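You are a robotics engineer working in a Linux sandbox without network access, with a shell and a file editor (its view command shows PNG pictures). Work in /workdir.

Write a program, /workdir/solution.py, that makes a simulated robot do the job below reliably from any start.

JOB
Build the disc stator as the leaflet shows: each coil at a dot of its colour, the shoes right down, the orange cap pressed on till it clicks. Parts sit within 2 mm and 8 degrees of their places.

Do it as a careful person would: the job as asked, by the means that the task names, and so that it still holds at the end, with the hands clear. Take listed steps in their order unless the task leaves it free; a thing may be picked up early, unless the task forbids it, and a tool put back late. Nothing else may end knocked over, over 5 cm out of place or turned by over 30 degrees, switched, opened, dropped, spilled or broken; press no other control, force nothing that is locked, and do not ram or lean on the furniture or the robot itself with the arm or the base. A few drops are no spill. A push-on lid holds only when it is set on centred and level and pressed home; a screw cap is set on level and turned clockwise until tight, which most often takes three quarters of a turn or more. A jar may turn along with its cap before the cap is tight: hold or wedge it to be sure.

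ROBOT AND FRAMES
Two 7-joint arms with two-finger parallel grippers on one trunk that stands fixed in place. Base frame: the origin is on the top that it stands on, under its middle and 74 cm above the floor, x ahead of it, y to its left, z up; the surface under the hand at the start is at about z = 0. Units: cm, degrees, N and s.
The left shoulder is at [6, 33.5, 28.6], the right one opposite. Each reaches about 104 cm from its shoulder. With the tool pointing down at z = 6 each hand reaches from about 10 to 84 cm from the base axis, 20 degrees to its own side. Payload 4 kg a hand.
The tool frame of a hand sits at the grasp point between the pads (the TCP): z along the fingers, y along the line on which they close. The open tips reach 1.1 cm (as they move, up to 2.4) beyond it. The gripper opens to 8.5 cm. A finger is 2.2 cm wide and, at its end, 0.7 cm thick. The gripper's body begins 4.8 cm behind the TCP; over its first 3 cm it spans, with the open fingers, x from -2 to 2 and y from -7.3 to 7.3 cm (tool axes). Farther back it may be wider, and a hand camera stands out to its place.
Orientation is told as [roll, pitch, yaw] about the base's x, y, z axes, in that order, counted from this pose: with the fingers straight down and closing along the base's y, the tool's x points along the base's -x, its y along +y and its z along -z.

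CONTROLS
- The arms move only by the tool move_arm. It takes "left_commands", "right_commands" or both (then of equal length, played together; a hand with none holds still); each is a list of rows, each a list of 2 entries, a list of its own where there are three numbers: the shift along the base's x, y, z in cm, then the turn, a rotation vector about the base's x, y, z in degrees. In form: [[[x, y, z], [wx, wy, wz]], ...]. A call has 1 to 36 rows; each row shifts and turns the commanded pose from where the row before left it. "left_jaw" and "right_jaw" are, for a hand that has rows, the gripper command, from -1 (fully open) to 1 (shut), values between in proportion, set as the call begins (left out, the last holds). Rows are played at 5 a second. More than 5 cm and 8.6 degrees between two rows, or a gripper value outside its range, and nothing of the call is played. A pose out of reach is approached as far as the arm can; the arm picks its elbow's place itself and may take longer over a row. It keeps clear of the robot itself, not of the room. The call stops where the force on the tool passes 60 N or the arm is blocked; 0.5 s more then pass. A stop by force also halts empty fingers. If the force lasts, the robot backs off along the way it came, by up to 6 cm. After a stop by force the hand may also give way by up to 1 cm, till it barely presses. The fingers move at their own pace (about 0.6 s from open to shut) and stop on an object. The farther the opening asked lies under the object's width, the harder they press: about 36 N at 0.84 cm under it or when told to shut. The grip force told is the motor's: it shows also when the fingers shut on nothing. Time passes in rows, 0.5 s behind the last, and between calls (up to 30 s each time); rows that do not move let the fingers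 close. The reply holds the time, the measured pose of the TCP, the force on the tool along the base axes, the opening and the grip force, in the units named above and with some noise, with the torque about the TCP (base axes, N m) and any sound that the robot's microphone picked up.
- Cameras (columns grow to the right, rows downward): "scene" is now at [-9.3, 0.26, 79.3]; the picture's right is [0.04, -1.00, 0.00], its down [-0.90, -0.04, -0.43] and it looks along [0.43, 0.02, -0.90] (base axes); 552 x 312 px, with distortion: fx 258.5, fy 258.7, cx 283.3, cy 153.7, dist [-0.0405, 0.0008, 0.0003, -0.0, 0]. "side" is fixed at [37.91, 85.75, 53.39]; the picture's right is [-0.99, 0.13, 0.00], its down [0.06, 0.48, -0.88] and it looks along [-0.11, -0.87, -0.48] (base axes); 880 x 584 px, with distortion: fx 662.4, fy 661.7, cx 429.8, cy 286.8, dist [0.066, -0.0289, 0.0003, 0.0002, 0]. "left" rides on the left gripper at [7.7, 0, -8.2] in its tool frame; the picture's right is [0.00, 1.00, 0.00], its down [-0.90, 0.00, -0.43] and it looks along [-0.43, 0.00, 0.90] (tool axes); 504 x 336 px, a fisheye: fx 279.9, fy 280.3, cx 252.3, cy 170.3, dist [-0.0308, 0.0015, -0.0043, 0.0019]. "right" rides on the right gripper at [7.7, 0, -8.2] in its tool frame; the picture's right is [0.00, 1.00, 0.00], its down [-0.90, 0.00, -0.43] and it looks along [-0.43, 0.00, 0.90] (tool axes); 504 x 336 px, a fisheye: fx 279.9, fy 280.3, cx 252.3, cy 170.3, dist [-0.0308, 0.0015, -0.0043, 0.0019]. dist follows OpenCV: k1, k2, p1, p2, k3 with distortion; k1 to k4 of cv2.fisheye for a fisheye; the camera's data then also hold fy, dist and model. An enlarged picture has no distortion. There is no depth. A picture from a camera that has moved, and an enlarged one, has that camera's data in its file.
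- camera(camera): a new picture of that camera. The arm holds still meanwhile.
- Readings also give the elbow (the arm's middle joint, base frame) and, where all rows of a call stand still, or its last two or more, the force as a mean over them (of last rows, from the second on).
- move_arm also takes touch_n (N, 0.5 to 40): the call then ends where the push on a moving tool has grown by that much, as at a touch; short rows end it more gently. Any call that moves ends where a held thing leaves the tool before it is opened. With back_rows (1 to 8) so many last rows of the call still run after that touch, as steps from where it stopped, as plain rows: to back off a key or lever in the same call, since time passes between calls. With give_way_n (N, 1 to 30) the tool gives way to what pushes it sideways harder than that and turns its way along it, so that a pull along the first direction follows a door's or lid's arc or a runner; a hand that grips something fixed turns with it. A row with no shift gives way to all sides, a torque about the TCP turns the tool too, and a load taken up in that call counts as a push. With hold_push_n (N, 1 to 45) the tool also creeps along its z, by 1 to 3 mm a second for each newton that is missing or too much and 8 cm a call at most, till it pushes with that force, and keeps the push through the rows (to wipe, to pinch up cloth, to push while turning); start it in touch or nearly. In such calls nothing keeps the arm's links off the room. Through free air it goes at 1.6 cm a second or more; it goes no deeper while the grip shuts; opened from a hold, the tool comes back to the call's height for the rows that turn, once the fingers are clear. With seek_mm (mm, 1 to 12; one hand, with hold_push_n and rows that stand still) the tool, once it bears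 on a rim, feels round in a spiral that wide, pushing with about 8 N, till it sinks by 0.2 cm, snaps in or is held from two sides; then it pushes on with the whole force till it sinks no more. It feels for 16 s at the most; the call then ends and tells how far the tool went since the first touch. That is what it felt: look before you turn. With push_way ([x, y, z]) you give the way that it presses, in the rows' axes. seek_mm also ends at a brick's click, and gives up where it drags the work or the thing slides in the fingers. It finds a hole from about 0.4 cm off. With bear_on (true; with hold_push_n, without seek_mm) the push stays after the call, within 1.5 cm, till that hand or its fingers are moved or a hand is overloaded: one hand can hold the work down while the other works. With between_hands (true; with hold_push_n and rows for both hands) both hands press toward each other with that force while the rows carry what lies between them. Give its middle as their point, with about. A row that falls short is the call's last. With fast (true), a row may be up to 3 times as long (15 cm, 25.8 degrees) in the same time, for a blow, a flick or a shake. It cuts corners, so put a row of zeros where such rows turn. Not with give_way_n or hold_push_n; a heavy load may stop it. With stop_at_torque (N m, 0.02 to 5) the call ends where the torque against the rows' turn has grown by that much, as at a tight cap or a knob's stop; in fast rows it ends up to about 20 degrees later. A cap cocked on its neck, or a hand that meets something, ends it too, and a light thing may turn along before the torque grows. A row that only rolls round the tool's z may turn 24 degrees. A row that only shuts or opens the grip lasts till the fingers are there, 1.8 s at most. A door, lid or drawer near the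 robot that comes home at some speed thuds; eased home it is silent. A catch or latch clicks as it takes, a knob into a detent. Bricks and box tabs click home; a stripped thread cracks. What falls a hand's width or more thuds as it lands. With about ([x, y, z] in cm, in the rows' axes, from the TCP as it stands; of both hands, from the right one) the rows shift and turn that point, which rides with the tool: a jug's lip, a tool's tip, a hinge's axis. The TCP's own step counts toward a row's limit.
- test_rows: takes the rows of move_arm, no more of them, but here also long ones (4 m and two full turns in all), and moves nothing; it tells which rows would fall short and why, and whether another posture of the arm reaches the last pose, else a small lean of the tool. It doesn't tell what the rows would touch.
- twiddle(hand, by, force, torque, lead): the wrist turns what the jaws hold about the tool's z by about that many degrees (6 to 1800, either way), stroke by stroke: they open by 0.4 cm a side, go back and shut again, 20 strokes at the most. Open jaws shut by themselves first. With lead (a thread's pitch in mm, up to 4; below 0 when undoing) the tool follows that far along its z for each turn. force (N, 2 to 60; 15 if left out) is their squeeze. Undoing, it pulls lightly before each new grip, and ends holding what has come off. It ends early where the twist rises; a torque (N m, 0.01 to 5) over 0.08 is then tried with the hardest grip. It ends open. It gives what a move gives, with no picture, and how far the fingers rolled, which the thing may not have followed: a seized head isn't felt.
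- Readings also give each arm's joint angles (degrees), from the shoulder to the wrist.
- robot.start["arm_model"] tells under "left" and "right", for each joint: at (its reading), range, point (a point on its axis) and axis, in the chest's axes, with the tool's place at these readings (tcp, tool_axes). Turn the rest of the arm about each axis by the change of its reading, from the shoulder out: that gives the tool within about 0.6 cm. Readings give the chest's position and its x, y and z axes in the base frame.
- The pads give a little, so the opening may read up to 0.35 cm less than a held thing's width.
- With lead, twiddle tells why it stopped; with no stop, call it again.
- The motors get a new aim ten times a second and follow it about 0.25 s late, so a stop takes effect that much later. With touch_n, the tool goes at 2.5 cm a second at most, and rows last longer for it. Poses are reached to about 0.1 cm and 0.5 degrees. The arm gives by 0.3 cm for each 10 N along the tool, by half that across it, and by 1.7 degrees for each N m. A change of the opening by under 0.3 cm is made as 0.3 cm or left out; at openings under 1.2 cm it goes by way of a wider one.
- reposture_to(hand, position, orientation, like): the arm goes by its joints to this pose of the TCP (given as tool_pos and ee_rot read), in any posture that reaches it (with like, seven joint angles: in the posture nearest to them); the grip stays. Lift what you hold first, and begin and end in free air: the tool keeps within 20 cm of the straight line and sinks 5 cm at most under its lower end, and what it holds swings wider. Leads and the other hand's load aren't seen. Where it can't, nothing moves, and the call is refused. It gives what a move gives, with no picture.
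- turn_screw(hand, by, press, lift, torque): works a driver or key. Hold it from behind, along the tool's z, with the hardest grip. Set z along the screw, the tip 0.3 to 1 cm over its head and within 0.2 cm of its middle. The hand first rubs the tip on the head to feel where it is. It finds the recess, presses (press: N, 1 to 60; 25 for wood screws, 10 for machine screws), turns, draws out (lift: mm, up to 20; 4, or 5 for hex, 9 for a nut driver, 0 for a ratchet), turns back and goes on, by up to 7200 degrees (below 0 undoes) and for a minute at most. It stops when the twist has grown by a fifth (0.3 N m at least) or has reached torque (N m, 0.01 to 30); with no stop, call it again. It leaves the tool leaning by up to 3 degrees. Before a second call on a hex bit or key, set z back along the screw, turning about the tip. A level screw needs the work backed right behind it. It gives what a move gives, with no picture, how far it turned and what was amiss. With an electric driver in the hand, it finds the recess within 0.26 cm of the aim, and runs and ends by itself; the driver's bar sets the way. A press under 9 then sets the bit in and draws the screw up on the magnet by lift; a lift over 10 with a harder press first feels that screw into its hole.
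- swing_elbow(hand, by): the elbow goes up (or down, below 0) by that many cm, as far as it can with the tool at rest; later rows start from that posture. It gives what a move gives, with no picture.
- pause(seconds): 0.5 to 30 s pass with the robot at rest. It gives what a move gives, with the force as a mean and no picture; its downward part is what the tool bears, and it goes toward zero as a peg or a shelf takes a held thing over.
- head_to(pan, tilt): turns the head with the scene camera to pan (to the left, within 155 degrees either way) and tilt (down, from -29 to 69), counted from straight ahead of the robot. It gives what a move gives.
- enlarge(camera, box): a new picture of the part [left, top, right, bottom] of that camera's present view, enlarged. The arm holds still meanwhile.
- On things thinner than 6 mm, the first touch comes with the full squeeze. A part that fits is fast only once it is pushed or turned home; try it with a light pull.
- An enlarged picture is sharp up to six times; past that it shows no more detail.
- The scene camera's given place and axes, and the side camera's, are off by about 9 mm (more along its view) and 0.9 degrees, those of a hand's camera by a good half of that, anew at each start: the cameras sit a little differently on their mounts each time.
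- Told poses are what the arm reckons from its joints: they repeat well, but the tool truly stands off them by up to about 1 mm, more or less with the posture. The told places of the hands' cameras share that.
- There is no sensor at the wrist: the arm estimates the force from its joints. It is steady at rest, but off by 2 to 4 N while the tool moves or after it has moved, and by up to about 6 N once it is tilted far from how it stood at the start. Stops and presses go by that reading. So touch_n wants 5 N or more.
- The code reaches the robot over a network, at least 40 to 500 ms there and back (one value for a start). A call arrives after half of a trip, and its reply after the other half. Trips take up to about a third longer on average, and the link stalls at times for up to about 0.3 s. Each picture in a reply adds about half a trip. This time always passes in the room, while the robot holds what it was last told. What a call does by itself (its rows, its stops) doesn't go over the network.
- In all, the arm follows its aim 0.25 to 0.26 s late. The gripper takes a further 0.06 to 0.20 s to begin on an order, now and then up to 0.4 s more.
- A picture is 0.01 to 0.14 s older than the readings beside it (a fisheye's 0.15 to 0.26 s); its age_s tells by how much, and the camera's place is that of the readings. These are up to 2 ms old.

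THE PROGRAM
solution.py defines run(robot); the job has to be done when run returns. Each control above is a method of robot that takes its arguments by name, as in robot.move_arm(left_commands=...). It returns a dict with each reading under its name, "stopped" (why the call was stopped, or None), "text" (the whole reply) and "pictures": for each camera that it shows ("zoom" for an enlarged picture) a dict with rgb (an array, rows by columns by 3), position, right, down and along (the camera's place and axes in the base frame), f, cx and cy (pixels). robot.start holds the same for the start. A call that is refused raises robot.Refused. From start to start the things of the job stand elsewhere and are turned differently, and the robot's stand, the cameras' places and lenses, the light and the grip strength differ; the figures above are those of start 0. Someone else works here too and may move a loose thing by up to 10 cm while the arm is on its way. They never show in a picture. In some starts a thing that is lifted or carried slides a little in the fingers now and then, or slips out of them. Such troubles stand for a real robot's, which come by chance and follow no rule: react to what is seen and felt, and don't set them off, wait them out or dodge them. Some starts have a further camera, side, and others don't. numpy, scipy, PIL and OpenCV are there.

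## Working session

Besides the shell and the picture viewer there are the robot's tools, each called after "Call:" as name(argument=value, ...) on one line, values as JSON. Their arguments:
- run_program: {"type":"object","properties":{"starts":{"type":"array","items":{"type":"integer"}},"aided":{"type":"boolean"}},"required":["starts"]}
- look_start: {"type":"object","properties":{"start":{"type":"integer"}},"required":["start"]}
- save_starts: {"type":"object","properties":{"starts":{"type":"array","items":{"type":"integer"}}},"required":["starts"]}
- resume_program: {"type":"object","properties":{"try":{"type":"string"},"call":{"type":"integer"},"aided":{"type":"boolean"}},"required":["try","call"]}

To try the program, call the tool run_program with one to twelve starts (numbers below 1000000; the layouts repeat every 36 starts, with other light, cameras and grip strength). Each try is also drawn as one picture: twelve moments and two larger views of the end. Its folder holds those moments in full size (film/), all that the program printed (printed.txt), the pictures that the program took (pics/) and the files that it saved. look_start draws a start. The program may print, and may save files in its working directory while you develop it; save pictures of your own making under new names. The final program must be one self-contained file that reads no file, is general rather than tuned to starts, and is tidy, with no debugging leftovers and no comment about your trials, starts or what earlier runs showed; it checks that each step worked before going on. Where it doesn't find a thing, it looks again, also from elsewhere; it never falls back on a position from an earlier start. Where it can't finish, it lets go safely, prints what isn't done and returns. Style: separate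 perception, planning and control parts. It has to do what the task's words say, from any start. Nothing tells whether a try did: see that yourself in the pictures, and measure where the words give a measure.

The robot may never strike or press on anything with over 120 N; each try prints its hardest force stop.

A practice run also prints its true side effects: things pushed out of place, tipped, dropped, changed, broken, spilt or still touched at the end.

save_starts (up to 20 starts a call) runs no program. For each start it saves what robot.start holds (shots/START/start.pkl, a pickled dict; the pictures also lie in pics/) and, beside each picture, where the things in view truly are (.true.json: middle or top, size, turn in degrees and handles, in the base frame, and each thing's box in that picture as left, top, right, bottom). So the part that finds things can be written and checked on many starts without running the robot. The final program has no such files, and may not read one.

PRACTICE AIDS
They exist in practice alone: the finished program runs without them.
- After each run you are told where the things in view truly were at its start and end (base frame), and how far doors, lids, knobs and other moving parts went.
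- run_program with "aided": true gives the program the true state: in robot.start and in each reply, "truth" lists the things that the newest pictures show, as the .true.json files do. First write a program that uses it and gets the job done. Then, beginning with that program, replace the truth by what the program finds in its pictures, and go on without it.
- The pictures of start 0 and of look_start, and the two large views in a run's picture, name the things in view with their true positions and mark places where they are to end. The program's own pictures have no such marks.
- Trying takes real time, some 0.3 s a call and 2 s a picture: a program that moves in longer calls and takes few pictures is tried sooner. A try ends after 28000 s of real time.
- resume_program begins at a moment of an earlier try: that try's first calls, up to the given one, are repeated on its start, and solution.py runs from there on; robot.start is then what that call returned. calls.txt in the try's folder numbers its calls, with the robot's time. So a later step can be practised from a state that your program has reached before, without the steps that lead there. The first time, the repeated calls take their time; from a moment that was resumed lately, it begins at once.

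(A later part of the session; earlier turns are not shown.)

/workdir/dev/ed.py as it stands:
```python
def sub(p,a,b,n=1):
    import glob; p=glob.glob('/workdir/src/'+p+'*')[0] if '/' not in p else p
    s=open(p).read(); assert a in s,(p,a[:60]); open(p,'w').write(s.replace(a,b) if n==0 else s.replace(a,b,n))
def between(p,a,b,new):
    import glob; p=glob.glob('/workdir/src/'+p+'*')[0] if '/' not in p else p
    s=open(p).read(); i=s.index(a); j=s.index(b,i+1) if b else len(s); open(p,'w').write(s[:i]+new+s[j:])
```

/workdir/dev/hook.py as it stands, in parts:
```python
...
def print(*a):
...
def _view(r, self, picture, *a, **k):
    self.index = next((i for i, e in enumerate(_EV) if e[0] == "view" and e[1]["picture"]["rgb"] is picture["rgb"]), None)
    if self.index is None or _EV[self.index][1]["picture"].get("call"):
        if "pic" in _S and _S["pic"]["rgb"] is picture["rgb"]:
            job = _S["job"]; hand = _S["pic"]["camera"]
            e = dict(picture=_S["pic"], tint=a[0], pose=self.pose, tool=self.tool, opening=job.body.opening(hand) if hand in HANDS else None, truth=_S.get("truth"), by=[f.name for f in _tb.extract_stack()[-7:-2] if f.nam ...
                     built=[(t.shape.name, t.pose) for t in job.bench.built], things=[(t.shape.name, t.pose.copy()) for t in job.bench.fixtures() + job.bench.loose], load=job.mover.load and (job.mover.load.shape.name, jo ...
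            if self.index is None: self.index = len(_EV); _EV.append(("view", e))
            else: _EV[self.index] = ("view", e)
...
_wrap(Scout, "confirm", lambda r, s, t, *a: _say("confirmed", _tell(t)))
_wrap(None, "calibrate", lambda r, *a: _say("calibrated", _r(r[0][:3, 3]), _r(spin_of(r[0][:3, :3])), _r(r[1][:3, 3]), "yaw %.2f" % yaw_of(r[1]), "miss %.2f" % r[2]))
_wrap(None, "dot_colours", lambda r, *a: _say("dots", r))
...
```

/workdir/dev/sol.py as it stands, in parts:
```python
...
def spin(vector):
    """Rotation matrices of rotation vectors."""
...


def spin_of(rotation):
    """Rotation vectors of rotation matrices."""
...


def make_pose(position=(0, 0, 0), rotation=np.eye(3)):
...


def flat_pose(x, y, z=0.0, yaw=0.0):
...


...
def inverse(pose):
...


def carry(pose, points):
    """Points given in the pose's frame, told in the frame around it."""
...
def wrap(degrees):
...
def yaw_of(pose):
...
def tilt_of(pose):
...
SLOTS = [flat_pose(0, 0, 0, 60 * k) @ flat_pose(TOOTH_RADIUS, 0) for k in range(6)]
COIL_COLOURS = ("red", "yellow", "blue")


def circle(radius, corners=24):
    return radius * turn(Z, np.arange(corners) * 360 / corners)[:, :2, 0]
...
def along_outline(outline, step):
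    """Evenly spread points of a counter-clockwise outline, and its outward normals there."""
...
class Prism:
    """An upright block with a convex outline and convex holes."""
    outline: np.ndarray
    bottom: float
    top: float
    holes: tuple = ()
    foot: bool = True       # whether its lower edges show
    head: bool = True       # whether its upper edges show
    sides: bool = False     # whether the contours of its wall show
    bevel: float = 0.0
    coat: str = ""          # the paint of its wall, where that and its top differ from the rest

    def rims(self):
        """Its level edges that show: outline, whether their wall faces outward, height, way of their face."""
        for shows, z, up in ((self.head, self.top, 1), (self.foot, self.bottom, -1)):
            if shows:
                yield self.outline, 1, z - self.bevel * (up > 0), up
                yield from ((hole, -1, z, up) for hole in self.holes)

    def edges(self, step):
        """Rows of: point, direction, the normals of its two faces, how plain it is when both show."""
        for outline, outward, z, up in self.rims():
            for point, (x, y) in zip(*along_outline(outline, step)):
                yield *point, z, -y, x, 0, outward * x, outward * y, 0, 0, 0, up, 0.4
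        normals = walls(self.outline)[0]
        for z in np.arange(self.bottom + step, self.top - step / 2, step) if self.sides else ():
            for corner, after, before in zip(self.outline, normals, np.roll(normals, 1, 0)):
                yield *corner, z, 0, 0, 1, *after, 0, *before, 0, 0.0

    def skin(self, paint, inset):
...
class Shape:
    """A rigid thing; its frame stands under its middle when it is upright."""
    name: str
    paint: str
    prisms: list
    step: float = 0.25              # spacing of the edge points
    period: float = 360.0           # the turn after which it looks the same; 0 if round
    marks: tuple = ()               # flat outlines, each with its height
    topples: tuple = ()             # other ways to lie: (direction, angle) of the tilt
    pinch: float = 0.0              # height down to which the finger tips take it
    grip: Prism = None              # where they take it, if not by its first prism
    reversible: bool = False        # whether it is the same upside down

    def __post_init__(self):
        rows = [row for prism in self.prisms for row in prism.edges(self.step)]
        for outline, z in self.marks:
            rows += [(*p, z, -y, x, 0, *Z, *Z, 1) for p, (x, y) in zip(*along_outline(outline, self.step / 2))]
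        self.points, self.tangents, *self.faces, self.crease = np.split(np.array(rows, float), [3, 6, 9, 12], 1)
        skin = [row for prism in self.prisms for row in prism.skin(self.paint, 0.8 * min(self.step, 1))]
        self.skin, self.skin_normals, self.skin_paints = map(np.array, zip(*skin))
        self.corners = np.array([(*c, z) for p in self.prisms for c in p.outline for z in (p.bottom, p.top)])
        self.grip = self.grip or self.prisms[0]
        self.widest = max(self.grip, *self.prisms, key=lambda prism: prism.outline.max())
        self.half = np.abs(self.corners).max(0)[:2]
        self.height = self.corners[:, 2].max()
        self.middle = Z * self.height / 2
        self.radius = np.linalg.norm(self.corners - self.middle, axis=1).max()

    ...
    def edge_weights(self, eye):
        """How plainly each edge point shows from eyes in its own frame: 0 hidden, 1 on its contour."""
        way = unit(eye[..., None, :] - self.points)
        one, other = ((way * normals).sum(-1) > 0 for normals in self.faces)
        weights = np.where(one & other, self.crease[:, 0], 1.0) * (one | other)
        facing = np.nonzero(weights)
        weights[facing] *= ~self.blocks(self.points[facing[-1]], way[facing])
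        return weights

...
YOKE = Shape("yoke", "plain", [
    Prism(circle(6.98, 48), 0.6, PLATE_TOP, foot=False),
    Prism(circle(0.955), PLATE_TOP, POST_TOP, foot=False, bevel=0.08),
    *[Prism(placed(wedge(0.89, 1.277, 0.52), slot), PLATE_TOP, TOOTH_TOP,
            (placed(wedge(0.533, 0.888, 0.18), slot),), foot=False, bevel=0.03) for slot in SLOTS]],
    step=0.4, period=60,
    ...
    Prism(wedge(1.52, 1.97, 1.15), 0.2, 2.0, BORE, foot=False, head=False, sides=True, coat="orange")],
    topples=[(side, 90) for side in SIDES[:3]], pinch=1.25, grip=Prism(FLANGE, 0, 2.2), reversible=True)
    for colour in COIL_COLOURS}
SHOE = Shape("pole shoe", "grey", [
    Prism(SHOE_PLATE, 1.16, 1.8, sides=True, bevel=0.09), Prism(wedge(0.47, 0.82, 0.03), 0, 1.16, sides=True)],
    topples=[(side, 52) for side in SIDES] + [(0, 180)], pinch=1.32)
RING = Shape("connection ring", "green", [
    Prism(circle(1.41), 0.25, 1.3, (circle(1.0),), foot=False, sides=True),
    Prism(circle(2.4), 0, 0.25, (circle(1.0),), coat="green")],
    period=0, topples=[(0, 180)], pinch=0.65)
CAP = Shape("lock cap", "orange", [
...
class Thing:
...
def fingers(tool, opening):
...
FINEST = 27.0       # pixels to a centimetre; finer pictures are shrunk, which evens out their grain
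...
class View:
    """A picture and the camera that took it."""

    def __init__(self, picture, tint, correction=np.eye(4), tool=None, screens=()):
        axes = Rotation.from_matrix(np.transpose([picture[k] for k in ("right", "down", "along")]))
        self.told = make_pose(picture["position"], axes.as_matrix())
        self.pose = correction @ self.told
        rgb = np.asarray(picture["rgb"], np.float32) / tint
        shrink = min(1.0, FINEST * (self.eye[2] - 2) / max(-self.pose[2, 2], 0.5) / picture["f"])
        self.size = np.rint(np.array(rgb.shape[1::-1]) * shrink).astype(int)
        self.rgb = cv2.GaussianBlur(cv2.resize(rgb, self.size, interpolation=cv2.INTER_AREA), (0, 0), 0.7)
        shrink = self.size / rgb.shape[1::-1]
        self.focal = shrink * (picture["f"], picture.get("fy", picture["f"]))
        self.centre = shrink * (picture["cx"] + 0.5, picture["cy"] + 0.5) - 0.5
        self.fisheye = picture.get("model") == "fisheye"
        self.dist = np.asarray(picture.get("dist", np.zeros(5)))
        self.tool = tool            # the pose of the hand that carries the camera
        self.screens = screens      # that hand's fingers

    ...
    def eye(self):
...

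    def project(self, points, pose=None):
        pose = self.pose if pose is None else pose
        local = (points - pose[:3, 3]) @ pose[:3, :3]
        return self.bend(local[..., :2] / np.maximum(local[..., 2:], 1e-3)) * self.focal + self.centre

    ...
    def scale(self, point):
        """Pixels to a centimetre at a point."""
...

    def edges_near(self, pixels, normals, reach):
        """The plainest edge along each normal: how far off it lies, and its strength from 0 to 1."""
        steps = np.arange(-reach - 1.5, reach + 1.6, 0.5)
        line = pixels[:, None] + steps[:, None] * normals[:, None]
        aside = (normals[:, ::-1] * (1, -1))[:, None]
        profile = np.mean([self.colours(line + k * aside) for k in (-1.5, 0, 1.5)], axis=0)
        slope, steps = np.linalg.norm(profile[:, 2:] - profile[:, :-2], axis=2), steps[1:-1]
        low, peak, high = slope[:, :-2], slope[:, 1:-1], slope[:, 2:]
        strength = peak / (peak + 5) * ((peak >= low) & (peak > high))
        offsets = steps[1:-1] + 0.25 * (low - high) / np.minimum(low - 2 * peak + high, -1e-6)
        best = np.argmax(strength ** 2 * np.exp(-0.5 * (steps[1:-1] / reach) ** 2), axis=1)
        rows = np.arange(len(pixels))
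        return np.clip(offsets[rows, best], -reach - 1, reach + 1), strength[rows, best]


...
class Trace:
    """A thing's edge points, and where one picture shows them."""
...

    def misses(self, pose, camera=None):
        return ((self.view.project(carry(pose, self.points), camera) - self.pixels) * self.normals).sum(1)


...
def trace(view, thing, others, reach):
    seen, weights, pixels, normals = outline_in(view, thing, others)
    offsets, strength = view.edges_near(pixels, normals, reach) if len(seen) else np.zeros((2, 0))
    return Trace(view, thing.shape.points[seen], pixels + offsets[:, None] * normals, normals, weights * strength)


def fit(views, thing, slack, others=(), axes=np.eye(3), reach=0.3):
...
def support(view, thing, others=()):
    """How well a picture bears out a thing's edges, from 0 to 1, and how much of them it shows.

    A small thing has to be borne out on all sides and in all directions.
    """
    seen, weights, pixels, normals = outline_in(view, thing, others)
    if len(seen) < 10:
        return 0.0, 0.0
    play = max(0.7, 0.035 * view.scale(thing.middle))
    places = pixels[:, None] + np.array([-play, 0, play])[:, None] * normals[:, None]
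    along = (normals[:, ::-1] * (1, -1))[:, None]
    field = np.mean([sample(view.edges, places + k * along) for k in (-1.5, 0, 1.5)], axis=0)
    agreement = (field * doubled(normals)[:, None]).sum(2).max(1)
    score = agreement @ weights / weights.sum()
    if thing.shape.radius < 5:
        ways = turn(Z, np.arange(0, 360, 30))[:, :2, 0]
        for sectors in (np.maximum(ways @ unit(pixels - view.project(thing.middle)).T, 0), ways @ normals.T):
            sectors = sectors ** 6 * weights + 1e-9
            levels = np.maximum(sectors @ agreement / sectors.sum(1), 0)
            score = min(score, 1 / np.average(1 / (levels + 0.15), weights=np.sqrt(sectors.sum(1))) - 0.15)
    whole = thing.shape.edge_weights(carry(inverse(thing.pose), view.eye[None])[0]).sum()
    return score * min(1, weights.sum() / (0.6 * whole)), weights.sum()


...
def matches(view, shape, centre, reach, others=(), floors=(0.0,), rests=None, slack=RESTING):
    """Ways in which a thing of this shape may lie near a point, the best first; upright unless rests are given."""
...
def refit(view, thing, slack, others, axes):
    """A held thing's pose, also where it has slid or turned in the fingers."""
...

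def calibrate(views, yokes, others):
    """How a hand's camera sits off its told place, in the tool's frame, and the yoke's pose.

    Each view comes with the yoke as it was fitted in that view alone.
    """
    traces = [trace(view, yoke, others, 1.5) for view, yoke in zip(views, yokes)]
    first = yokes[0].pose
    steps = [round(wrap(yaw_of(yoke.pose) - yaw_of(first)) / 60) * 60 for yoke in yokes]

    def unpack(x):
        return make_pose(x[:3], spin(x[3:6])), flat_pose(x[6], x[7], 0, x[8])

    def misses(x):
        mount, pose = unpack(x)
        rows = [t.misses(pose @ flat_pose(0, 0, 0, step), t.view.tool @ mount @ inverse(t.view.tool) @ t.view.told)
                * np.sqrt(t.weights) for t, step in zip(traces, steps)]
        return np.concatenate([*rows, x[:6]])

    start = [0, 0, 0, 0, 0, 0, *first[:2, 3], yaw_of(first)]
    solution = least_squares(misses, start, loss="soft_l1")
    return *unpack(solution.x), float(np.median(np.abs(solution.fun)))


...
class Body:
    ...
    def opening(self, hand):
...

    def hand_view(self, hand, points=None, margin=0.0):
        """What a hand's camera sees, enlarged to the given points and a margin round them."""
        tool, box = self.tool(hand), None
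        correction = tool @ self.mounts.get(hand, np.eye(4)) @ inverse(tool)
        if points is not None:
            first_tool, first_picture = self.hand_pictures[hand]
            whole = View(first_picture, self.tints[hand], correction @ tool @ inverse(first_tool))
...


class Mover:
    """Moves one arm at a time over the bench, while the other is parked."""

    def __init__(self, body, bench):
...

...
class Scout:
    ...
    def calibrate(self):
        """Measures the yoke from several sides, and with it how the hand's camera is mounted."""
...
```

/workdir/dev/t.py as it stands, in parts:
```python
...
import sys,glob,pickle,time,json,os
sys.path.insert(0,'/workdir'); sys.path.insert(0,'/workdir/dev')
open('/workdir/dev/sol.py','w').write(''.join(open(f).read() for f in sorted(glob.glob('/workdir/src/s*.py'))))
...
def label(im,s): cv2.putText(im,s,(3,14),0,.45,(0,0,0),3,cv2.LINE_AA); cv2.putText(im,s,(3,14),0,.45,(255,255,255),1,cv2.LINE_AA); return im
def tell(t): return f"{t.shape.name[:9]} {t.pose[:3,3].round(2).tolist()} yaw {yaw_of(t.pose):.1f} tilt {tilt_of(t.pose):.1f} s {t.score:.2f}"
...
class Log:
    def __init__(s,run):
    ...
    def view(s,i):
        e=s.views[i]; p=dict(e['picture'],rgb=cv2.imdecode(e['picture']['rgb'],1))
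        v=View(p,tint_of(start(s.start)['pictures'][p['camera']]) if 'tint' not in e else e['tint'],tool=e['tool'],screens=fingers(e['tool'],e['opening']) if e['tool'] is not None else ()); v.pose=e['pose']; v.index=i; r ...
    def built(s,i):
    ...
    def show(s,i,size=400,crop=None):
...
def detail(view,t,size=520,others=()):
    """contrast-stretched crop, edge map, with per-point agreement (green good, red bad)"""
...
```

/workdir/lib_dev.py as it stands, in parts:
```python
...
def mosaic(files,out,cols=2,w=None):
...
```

View /tmp/m.png

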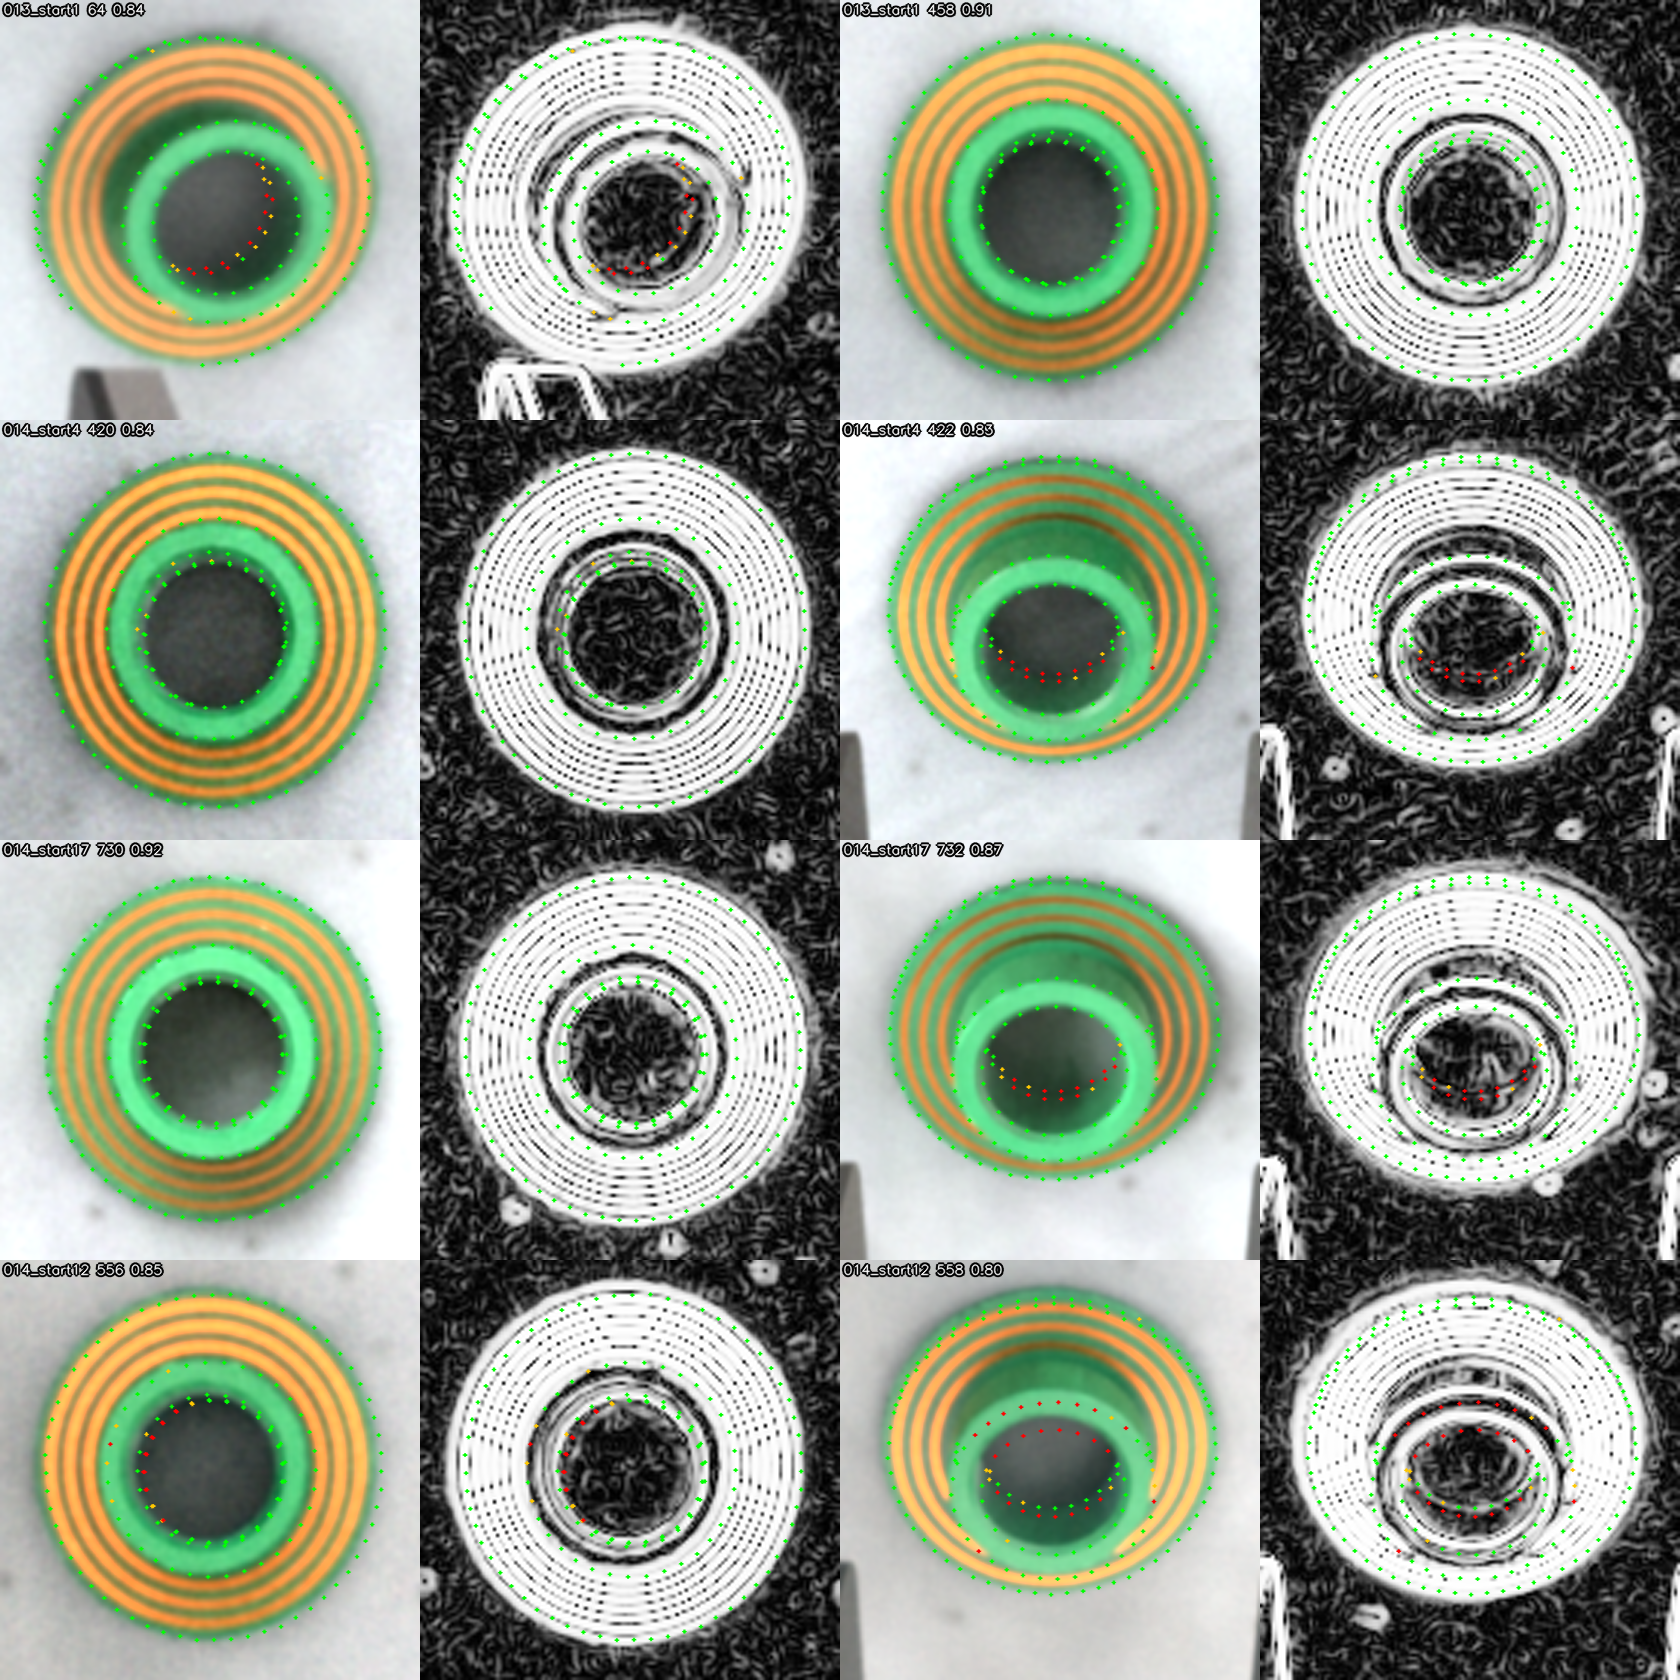

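```bash
cd /workdir && cat > /tmp/e1.py <<'E'
import sys; sys.path.insert(0,'/workdir/dev')
from ed import *
# --- shapes
sub('s1','''    coat: str = ""          # the paint of its wall, where that and its top differ from the rest
''','''    coat: str = ""          # the paint of its wall, where that and its top differ from the rest
    crowded: bool = False   # whether other lines run so close to its outer edges that they can be mistaken
''')
sub('s1','''        """Rows of: point, direction, the normals of its two faces, how plain it is when both show."""''',
'''        """Rows of: point, direction, the normals of its two faces, how plain it is when both show, if crowded."""''')
sub('s1','''outward * x, outward * y, 0, 0, 0, up, 0.4
''','''outward * x, outward * y, 0, 0, 0, up, 0.4, self.crowded and outward > 0
''')
sub('s1','*after, 0, *before, 0, 0.0\n','*after, 0, *before, 0, 0.0, False\n')
sub('s1','*Z, *Z, 1) for p','*Z, *Z, 1, False) for p')
sub('s1','''        self.points, self.tangents, *self.faces, self.crease = np.split(np.array(rows, float), [3, 6, 9, 12], 1)
''','''        self.points, self.tangents, *self.faces, traits = np.split(np.array(rows, float), [3, 6, 9, 12], 1)
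        self.crease, self.crowded = traits.T
''')
sub('s1','self.crease[:, 0]','self.crease')
sub('s1','''        self.height = self.corners''','''        self.inner = np.linalg.norm(self.points[:, :2], axis=1) < 0.87 * self.half.min()
        self.height = self.corners''')
sub('s1','''    Prism(circle(1.41), 0.25, 1.3, (circle(1.0),), foot=False, sides=True),
    Prism(circle(2.4), 0, 0.25, (circle(1.0),), coat="green")],
    period=0,''','''    Prism(circle(1.41), 0.1, 1.3, (circle(0.99),), foot=False, sides=True),
    Prism(circle(2.4), 0, 0.25, (circle(1.02),), coat="green", crowded=True)],
    step=0.2, period=0,''')
sub('s1','pinch=1.32','pinch=1.2')
# --- vision
sub('s2','''    def __init__(self, picture, tint, correction=np.eye(4), tool=None, screens=()):''',
'''    def __init__(self, picture, tint, correction=np.eye(4), tool=None, screens=(), away=np.inf):''')
sub('s2','''min(1.0, FINEST * (self.eye[2] - 2) / max(-self.pose[2, 2], 0.5) / picture["f"])''','''min(1.0, FINEST * away / picture["f"])''')
sub('s2','''    offsets, strength = view.edges_near(pixels, normals, reach) if len(seen) else np.zeros((2, 0))
''','''    offsets, strength = view.edges_near(pixels, normals, reach) if len(seen) else np.zeros((2, 0))
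    if reach > max(1.5, 0.08 * view.scale(thing.middle)):
        weights *= 1 - thing.shape.crowded[seen]
''')
sub('s2','''    A small thing has to be borne out on all sides and in all directions.''','''    A small thing has to be borne out on all sides, in all directions, and by its inner edges too.''')
sub('s2','''    whole = thing.shape.edge_weights''','''        inner = weights * thing.shape.inner[seen]
        if inner.sum() > 4 and (thing.shape is not SHOE or tilt_of(thing.pose) > 135):
            score = min(score, 0.12 + agreement @ inner / inner.sum())
    whole = thing.shape.edge_weights''')
between('s3','def calibrate(',None,'''def calibrate(views, yokes):
    """How a hand's camera sits off its told place, in the tool's frame, and the yoke's pose.

    Each view comes with the yoke as it was fitted in that view alone.
    """
    first, middle = yokes[0].pose, make_pose(YOKE.middle)
    seen = [yoke.pose @ flat_pose(0, 0, 0, round(wrap(yaw_of(first) - yaw_of(yoke.pose)) / 60) * 60) for yoke in yokes]
    tools = np.array([view.tool for view in views])

    def unpack(x):
        return make_pose(x[:3], spin(x[3:6])), flat_pose(x[6], x[7], 0, x[8])

    def misses(x):
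        mount, pose = unpack(x)
        offsets = inverse(pose @ middle) @ tools @ mount @ inverse(tools) @ seen @ middle
        return np.concatenate([x[:6] / 0.45, *offsets[:, :3, 3] / 0.07, *spin_of(offsets[:, :3, :3]) / (0.5, 0.5, 0.25)])

    return unpack(least_squares(misses, [0] * 6 + [*first[:2, 3], yaw_of(first)], loss="soft_l1").x)


''')
sub('s2','''    def misses(self, pose, camera=None):
        return ((self.view.project(carry(pose, self.points), camera) - self.pixels) * self.normals).sum(1)''',
'''    def misses(self, pose):
        return ((self.view.project(carry(pose, self.points)) - self.pixels) * self.normals).sum(1)''')
sub('s2','''    def project(self, points, pose=None):
        pose = self.pose if pose is None else pose
        local = (points - pose[:3, 3]) @ pose[:3, :3]''','''    def project(self, points):
        local = (points - self.eye) @ self.pose[:3, :3]''')
between('s5','    def hand_view(','\n\nclass Mover','''    def hand_view(self, hand, points, margin):
        """What a hand's camera sees, enlarged to the given points and a margin round them."""
        tool, tint = self.tool(hand), self.tints[hand]
        correction = tool @ self.mounts.get(hand, np.eye(4)) @ inverse(tool)
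        first_tool, first_picture = self.hand_pictures[hand]
        whole = View(first_picture, tint, correction @ tool @ inverse(first_tool))
        pixels, away = whole.project(points), np.linalg.norm(points - whole.eye, axis=1).mean()
        half = np.minimum(max(45, np.ptp(pixels, axis=0).max() / 2 + margin * whole.focal[0] / away), whole.size / 2)
        centre = np.clip((pixels.min(0) + pixels.max(0)) / 2, half, whole.size - half)
        picture = self.picture(hand, [*(centre - half), *(centre + half)])
        return View(picture, tint, correction, tool, fingers(tool, self.opening(hand)), away)
''')
sub('/workdir/dev/t.py','''if e['tool'] is not None else ());''','''if e['tool'] is not None else (),away=e.get('away') or (e['pose'][2,3]-2)/max(-e['pose'][2,2],.5));''')
sub('/workdir/dev/hook.py','''tint=a[0], pose''','''tint=a[0], away=a[4] if len(a) > 4 else np.inf, pose''')
sub('/workdir/dev/hook.py',''', "miss %.2f" % r[2]))''','''))''')
E
python3 /tmp/e1.py && tail -c 200 src/s3* | cat -A | tail -4; cat > /tmp/r3.py <<'E'
import sys; sys.path.insert(0,'/workdir/dev')
from t import *
ims=[]
for run in ['013_start1','014_start4','014_start17','014_start12']:
    L=Log(run); seen=set()
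    for f in L.fits:
        i=f['views'][-1]; e=L.views[i]
        if f['name']!='connection ring' or i in seen or e['tool'] is None or f['score']<.4: continue
        seen.add(i); v=L.view(i); t0=time.time()
        if f['by']=='refit': r=refit(v,Thing(RING,f['start']),(0.3,0.05,0.15,0.7,3,1.5),(),v.tool[:3,:3]); d=(r.middle-Thing(RING,f['start']).middle)@v.tool[:3,:3]
        elif f['by']=='measure_seated': continue
        else: r=matches(v,RING,f['pose'][:3,3],2.5,rests=RING.rests); print([(round(float(x.score),2),int(tilt_of(x.pose))) for x in r]); r=r[0]; d=r.middle-Thing(RING,f['pose']).middle
        print(run,i,e['by'][-2],'%.2f'%f['score'],tell(r),d,round(time.time()-t0,1))
        if run=='014_start12': ims+=[label(detail(v,r,330)[0],f"{run} {i} {r.score:.2f}")]
mosaic(ims,'/tmp/m.png',5,330)
E
python3 /tmp/r3.py
```

```text
$
    return unpack(least_squares(misses, [0] * 6 + [*first[:2, 3], yaw_of(first)], loss="soft_l1").x)$
$
$
[(0.87, 0)]
013_start1 64 inspect 0.84 connectio [23.61, 1.81, 0.11] yaw -0.0 tilt 0.7 s 0.87 [-0.04  0.05  0.17] 0.1
[(0.94, 1)]
013_start1 458 inspect 0.91 connectio [23.63, 1.83, 0.19] yaw -0.0 tilt 1.5 s 0.94 [ 0. -0.  0.] 0.1
[(0.88, 0), (0.1, 178)]
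013_start1 460 confirm 0.85 connectio [23.74, 1.84, 0.11] yaw -0.0 tilt 0.7 s 0.88 [ 0.05  0.02 -0.11] 0.1
013_start1 462 measure_load 0.73 connectio [24.35, 17.0, 6.84] yaw 29.5 tilt 0.0 s 0.77 [-0.08 -0.07 -0.01] 0.1
013_start1 465 measure_load 0.79 connectio [24.25, 17.08, 5.95] yaw 28.9 tilt 0.4 s 0.79 [-0.   -0.05 -0.04] 0.1
[(0.87, 1), (0.0, 177)]
014_start4 420 inspect 0.84 connectio [56.4, 8.26, 0.16] yaw -0.0 tilt 2.0 s 0.87 [ 0.   -0.    0.01] 0.1
[(0.84, 1), (0.11, 176)]
014_start4 422 confirm 0.81 connectio [56.41, 8.13, 0.09] yaw -0.0 tilt 1.8 s 0.84 [-0.08 -0.15  0.47] 0.1
014_start4 425 measure_load 0.72 connectio [53.21, -5.61, 6.88] yaw -1.4 tilt 4.2 s 0.69 [ 0.02 -0.04 -0.07] 0.0
014_start4 428 measure_load 0.72 connectio [53.16, -5.85, 5.98] yaw -1.2 tilt 1.4 s 0.71 [ 0.05 -0.02 -0.07] 0.0
[(0.94, 1), (0.26, 177)]
014_start17 730 inspect 0.92 connectio [32.68, 7.31, 0.15] yaw -0.0 tilt 1.2 s 0.94 [-0.01 -0.01  0.02] 0.1
[(0.89, 0), (0.06, 177), (0.01, 178)]
014_start17 732 confirm 0.83 connectio [32.68, 7.4, 0.06] yaw -0.0 tilt 0.7 s 0.89 [-0.01  0.08 -0.04] 0.1
014_start17 736 measure_load 0.79 connectio [47.02, 6.05, 6.88] yaw 0.9 tilt 1.9 s 0.77 [-0.    0.08 -0.08] 0.0
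014_start17 739 measure_load 0.81 connectio [47.01, 5.95, 5.83] yaw 1.7 tilt 2.4 s 0.80 [-0.02  0.02 -0.01] 0.0
[(0.91, 0)]
014_start12 556 inspect 0.85 connectio [44.62, 24.42, -0.09] yaw -0.0 tilt 0.8 s 0.91 [ 0.05 -0.04 -0.06] 0.1
[(0.88, 1), (0.03, 175)]
014_start12 558 confirm 0.84 connectio [44.73, 24.51, 0.14] yaw 0.0 tilt 1.2 s 0.88 [ 0.08 -0.11  0.36] 0.1
014_start12 561 measure_load 0.70 connectio [29.19, 22.0, 6.97] yaw 30.2 tilt 1.9 s 0.74 [ 0.05 -0.02 -0.1 ] 0.0
014_start12 564 measure_load 0.72 connectio [29.22, 21.85, 5.98] yaw 30.2 tilt 0.3 s 0.72 [ 0.11 -0.01 -0.06] 0.0
014_start12 567 measure_load 0.62 connectio [29.21, 22.06, 6.29] yaw 30.1 tilt 0.1 s 0.65 [-0.11  0.01 -0.34] 0.1
014_start12 570 measure_load 0.64 connectio [29.1, 21.91, 6.25] yaw 30.3 tilt 1.4 s 0.66 [-0.02  0.04 -0.4 ] 0.1
014_start12 573 measure_load 0.70 connectio [38.17, 7.06, 2.5] yaw 19.9 tilt 3.1 s 0.70 [-0.07  0.03  0.07] 0.0
[(0.94, 0), (0.03, 176)]
014_start12 575 inspect 0.93 connectio [38.44, 6.85, 0.12] yaw 0.0 tilt 0.5 s 0.94 [-0.04 -0.01  0.05] 0.1
[(0.9, 1), (0.08, 178), (0.07, 178)]
014_start12 577 confirm 0.86 connectio [38.44, 6.86, 0.11] yaw 0.0 tilt 1.2 s 0.90 [-0.01 -0.03  0.12] 0.1
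014_start12 580 measure_load 0.73 connectio [29.11, 22.0, 7.04] yaw 30.2 tilt 2.2 s 0.77 [-0.04 -0.07 -0.14] 0.1
014_start12 583 measure_load 0.73 connectio [29.29, 21.9, 6.01] yaw 30.1 tilt 0.8 s 0.72 [ 0.02  0.04 -0.08] 0.0
```

View /tmp/m.png

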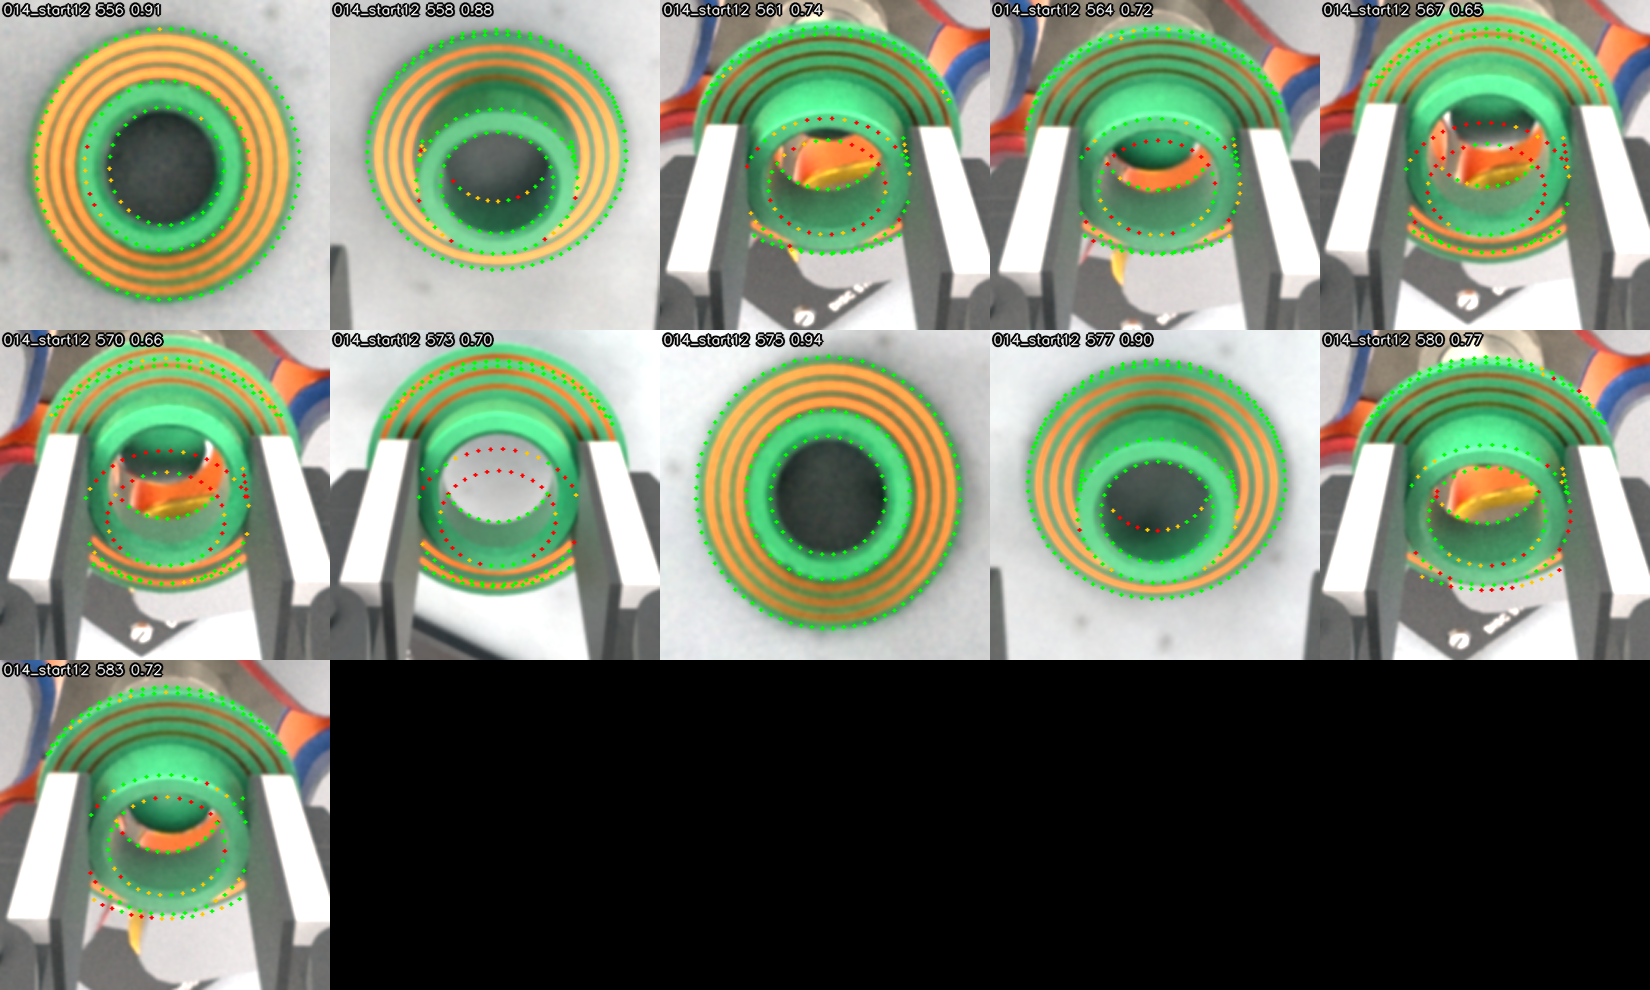

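```bash
cd /workdir && cat > /tmp/e2.py <<'E'
import sys; sys.path.insert(0,'/workdir/dev')
from ed import *
sub('s1','''    topples: tuple = ()  ''','''    tracks: tuple = ()              # the middle lines of copper tracks, likewise
    topples: tuple = ()  ''')
between('s1','''        for outline, z in self.marks:''','''        self.points, self.tangents''','''        for lines, step in ((self.marks, self.step / 2), (self.tracks, self.step * 2)):
            self.on_track = np.zeros(len(rows), bool)
            rows += [(*point, z, -y, x, 0, *Z, *Z, 1, lines is self.tracks)
                     for outline, z in lines for point, (x, y) in zip(*along_outline(outline, step))]
''')
sub('s1','''        for lines, step in ((self.marks, self.step / 2), (self.tracks, self.step * 2)):
            self.on_track = np.zeros(len(rows), bool)
            rows += [(*point, z, -y, x, 0, *Z, *Z, 1, lines is self.tracks)
''','''        for lines, step, kind in ((self.marks, self.step / 2, PLAIN), (self.tracks, self.step * 2, TRACK)):
            rows += [(*point, z, -y, x, 0, *Z, *Z, 1, kind)
''')
sub('s1','self.crease, self.crowded = traits.T','self.crease, self.kinds = traits.T')
sub('s1','0.4, self.crowded and outward > 0','0.4, self.kind if outward > 0 else PLAIN')
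sub('s1','0.0, False\n','0.0, PLAIN\n')
sub('s1',', how plain it is when both show, if crowded."""',', how plain it is when both show, its kind."""')
sub('s1','''    crowded: bool = False   # whether other lines run so close to its outer edges that they can be mistaken
''','''    kind: int = PLAIN       # of its outer edges
''')
sub('s1','''COIL_COLOURS = ("red", "yellow", "blue")
''','''COIL_COLOURS = ("red", "yellow", "blue")
# Kinds of lines: an edge, an edge that has others close beside it, the middle of a copper track.
PLAIN, CROWDED, TRACK = range(3)
''')
sub('s1','''coat="green", crowded=True)],
    step=0.2, period=0,''','''coat="green", kind=CROWDED)],
    step=0.2, period=0, tracks=[(circle(radius, 48), 0.26) for radius in (1.63, 1.9, 2.17)],
   ''')
sub('s2','''    def edges_near(self, pixels, normals, reach):
        """The plainest edge along each normal: how far off it lies, and its strength from 0 to 1."""''',
'''    def copper(self, pixels, normals, pitch):
        """How much redder than the places half a pitch to either side each place is."""
        colours = [self.colours(pixels + k * pitch * normals) for k in (0, -0.5, 0.5)]
        return (colours[0] - (colours[1] + colours[2]) / 2) @ (1, -1, 0)

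    def edges_near(self, pixels, normals, reach, tracks):
        """The plainest edge or track along each normal: how far off it lies, and its strength from 0 to 1."""''')
sub('s2','''        low, peak, high =''','''        if tracks.any():
            slope[tracks] = np.maximum(self.copper(line[tracks, 1:-1], normals[tracks, None], TRACK_PITCH), 0)
        low, peak, high =''')
sub('s2','''    def copper(self, pixels, normals, pitch):
        """How much redder than the places half a pitch to either side each place is."""
        colours = [self.colours(pixels + k * pitch * normals) for k in (0, -0.5, 0.5)]
        return (colours[0] - (colours[1] + colours[2]) / 2) @ (1, -1, 0)
''','''    def copper(self, pixels, normals):
        """How much redder each place is than the places to either side."""
        here, *beside = (self.colours(pixels + shift * normals) for shift in (0, -2.5, 2.5))
        return (here - np.mean(beside, axis=0)) @ (1, -1, 0)
''')
sub('s2',', TRACK_PITCH)',')')
between('s2','''    offsets, strength = view.edges_near''','''    return Trace(''','''    kinds = thing.shape.kinds[seen]
    offsets, strength = view.edges_near(pixels, normals, reach, kinds == TRACK) if len(seen) else np.zeros((2, 0))
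    if reach > max(1.5, 0.11 * view.scale(thing.middle)):
        weights *= kinds == PLAIN
''')
sub('s2','''    score = agreement @ weights / weights.sum()
''','''    tracks = (thing.shape.kinds[seen] == TRACK) * (view.scale(thing.middle) > 16)
    agreement[tracks] = np.clip(view.copper(pixels, normals) / 10, 0, 1)[tracks]
    score = agreement @ weights / weights.sum()
''')
between('s2','''        inner = weights * thing''','''    whole =''','''        inner = thing.shape.inner[seen] * (thing.shape is not SHOE or tilt_of(thing.pose) > 135)
        for group in (inner * weights, tracks * weights):
            if group.sum() > 4:
                score = min(score, 0.12 + agreement @ group / group.sum())
''')
sub('s2','and by its inner edges too.','and by its inner lines too.')
sub('s1','''< 0.87 * self.half.min()
''','''< min(1.5, 0.87 * self.half.min())
''')
E
python3 /tmp/e2.py && python3 /tmp/r3.py
```

```text
[(0.91, 0)]
013_start1 64 inspect 0.84 connectio [23.62, 1.82, 0.09] yaw -0.0 tilt 0.6 s 0.91 [-0.02  0.06  0.15] 0.1
[(0.96, 1)]
013_start1 458 inspect 0.91 connectio [23.63, 1.83, 0.19] yaw -0.0 tilt 1.5 s 0.96 [0. 0. 0.] 0.1
[(0.91, 0), (0.09, 177)]
013_start1 460 confirm 0.85 connectio [23.73, 1.84, 0.14] yaw -0.0 tilt 0.3 s 0.91 [ 0.06  0.02 -0.09] 0.1
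013_start1 462 measure_load 0.73 connectio [24.34, 16.99, 6.86] yaw 29.5 tilt 0.1 s 0.81 [-0.06 -0.07 -0.03] 0.1
013_start1 465 measure_load 0.79 connectio [24.24, 17.07, 5.97] yaw 28.9 tilt 0.2 s 0.83 [ 0.01 -0.05 -0.07] 0.1
[(0.92, 1), (0.0, 177)]
014_start4 420 inspect 0.84 connectio [56.4, 8.26, 0.15] yaw -0.0 tilt 1.9 s 0.92 [-0. -0.  0.] 0.1
[(0.88, 1), (0.14, 176)]
014_start4 422 confirm 0.81 connectio [56.41, 8.13, 0.11] yaw -0.0 tilt 1.4 s 0.88 [-0.07 -0.15  0.49] 0.1
014_start4 425 measure_load 0.72 connectio [53.2, -5.64, 6.84] yaw -1.3 tilt 1.7 s 0.78 [ 0.01 -0.05 -0.03] 0.1
014_start4 428 measure_load 0.72 connectio [53.15, -5.88, 5.95] yaw -1.2 tilt 0.4 s 0.79 [ 0.06 -0.02 -0.05] 0.1
[(0.96, 0), (0.26, 178)]
014_start17 730 inspect 0.92 connectio [32.69, 7.31, 0.16] yaw -0.0 tilt 0.9 s 0.96 [-0.   -0.    0.03] 0.1
[(0.92, 0), (0.18, 178), (0.01, 178)]
014_start17 732 confirm 0.83 connectio [32.66, 7.41, 0.09] yaw 0.0 tilt 0.3 s 0.92 [-0.02  0.08 -0.  ] 0.1
014_start17 736 measure_load 0.79 connectio [47.02, 6.07, 6.8] yaw 0.9 tilt 0.5 s 0.86 [-0.02  0.11 -0.  ] 0.1
014_start17 739 measure_load 0.81 connectio [46.95, 5.93, 5.87] yaw 1.7 tilt 0.2 s 0.86 [ 0.02  0.01 -0.06] 0.0
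[(0.95, 2)]
014_start12 556 inspect 0.85 connectio [44.67, 24.51, 0.25] yaw -0.0 tilt 2.8 s 0.95 [0.1  0.02 0.29] 0.1
[(0.91, 0), (0.01, 175)]
014_start12 558 confirm 0.84 connectio [44.73, 24.51, 0.17] yaw 0.0 tilt 0.5 s 0.91 [ 0.08 -0.11  0.39] 0.1
014_start12 561 measure_load 0.70 connectio [28.91, 22.25, 6.5] yaw 30.2 tilt 1.2 s 0.69 [-0.32  0.01  0.37] 0.1
014_start12 564 measure_load 0.72 connectio [29.28, 21.77, 6.03] yaw 30.2 tilt 1.5 s 0.80 [ 0.22  0.01 -0.12] 0.1
014_start12 567 measure_load 0.62 connectio [29.51, 21.78, 6.29] yaw 30.1 tilt 2.8 s 0.67 [ 0.34  0.   -0.36] 0.3
014_start12 570 measure_load 0.64 connectio [29.39, 21.64, 6.21] yaw 30.3 tilt 2.2 s 0.63 [ 0.38  0.03 -0.39] 0.3
014_start12 573 measure_load 0.70 connectio [38.39, 6.79, 2.48] yaw 19.9 tilt 1.1 s 0.69 [0.25 0.01 0.07] 0.1
[(0.97, 1), (0.04, 176)]
014_start12 575 inspect 0.93 connectio [38.44, 6.89, 0.29] yaw -0.0 tilt 2.0 s 0.97 [-0.04  0.02  0.22] 0.1
[(0.92, 0), (0.07, 178), (0.07, 176)]
014_start12 577 confirm 0.86 connectio [38.45, 6.85, 0.15] yaw 0.0 tilt 0.7 s 0.92 [-0.01 -0.04  0.16] 0.1
014_start12 580 measure_load 0.73 connectio [29.14, 22.0, 7.0] yaw 30.2 tilt 0.8 s 0.83 [-0.04 -0.09 -0.1 ] 0.1
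014_start12 583 measure_load 0.73 connectio [29.31, 21.86, 6.0] yaw 30.1 tilt 1.1 s 0.79 [ 0.04  0.06 -0.07] 0.1
```

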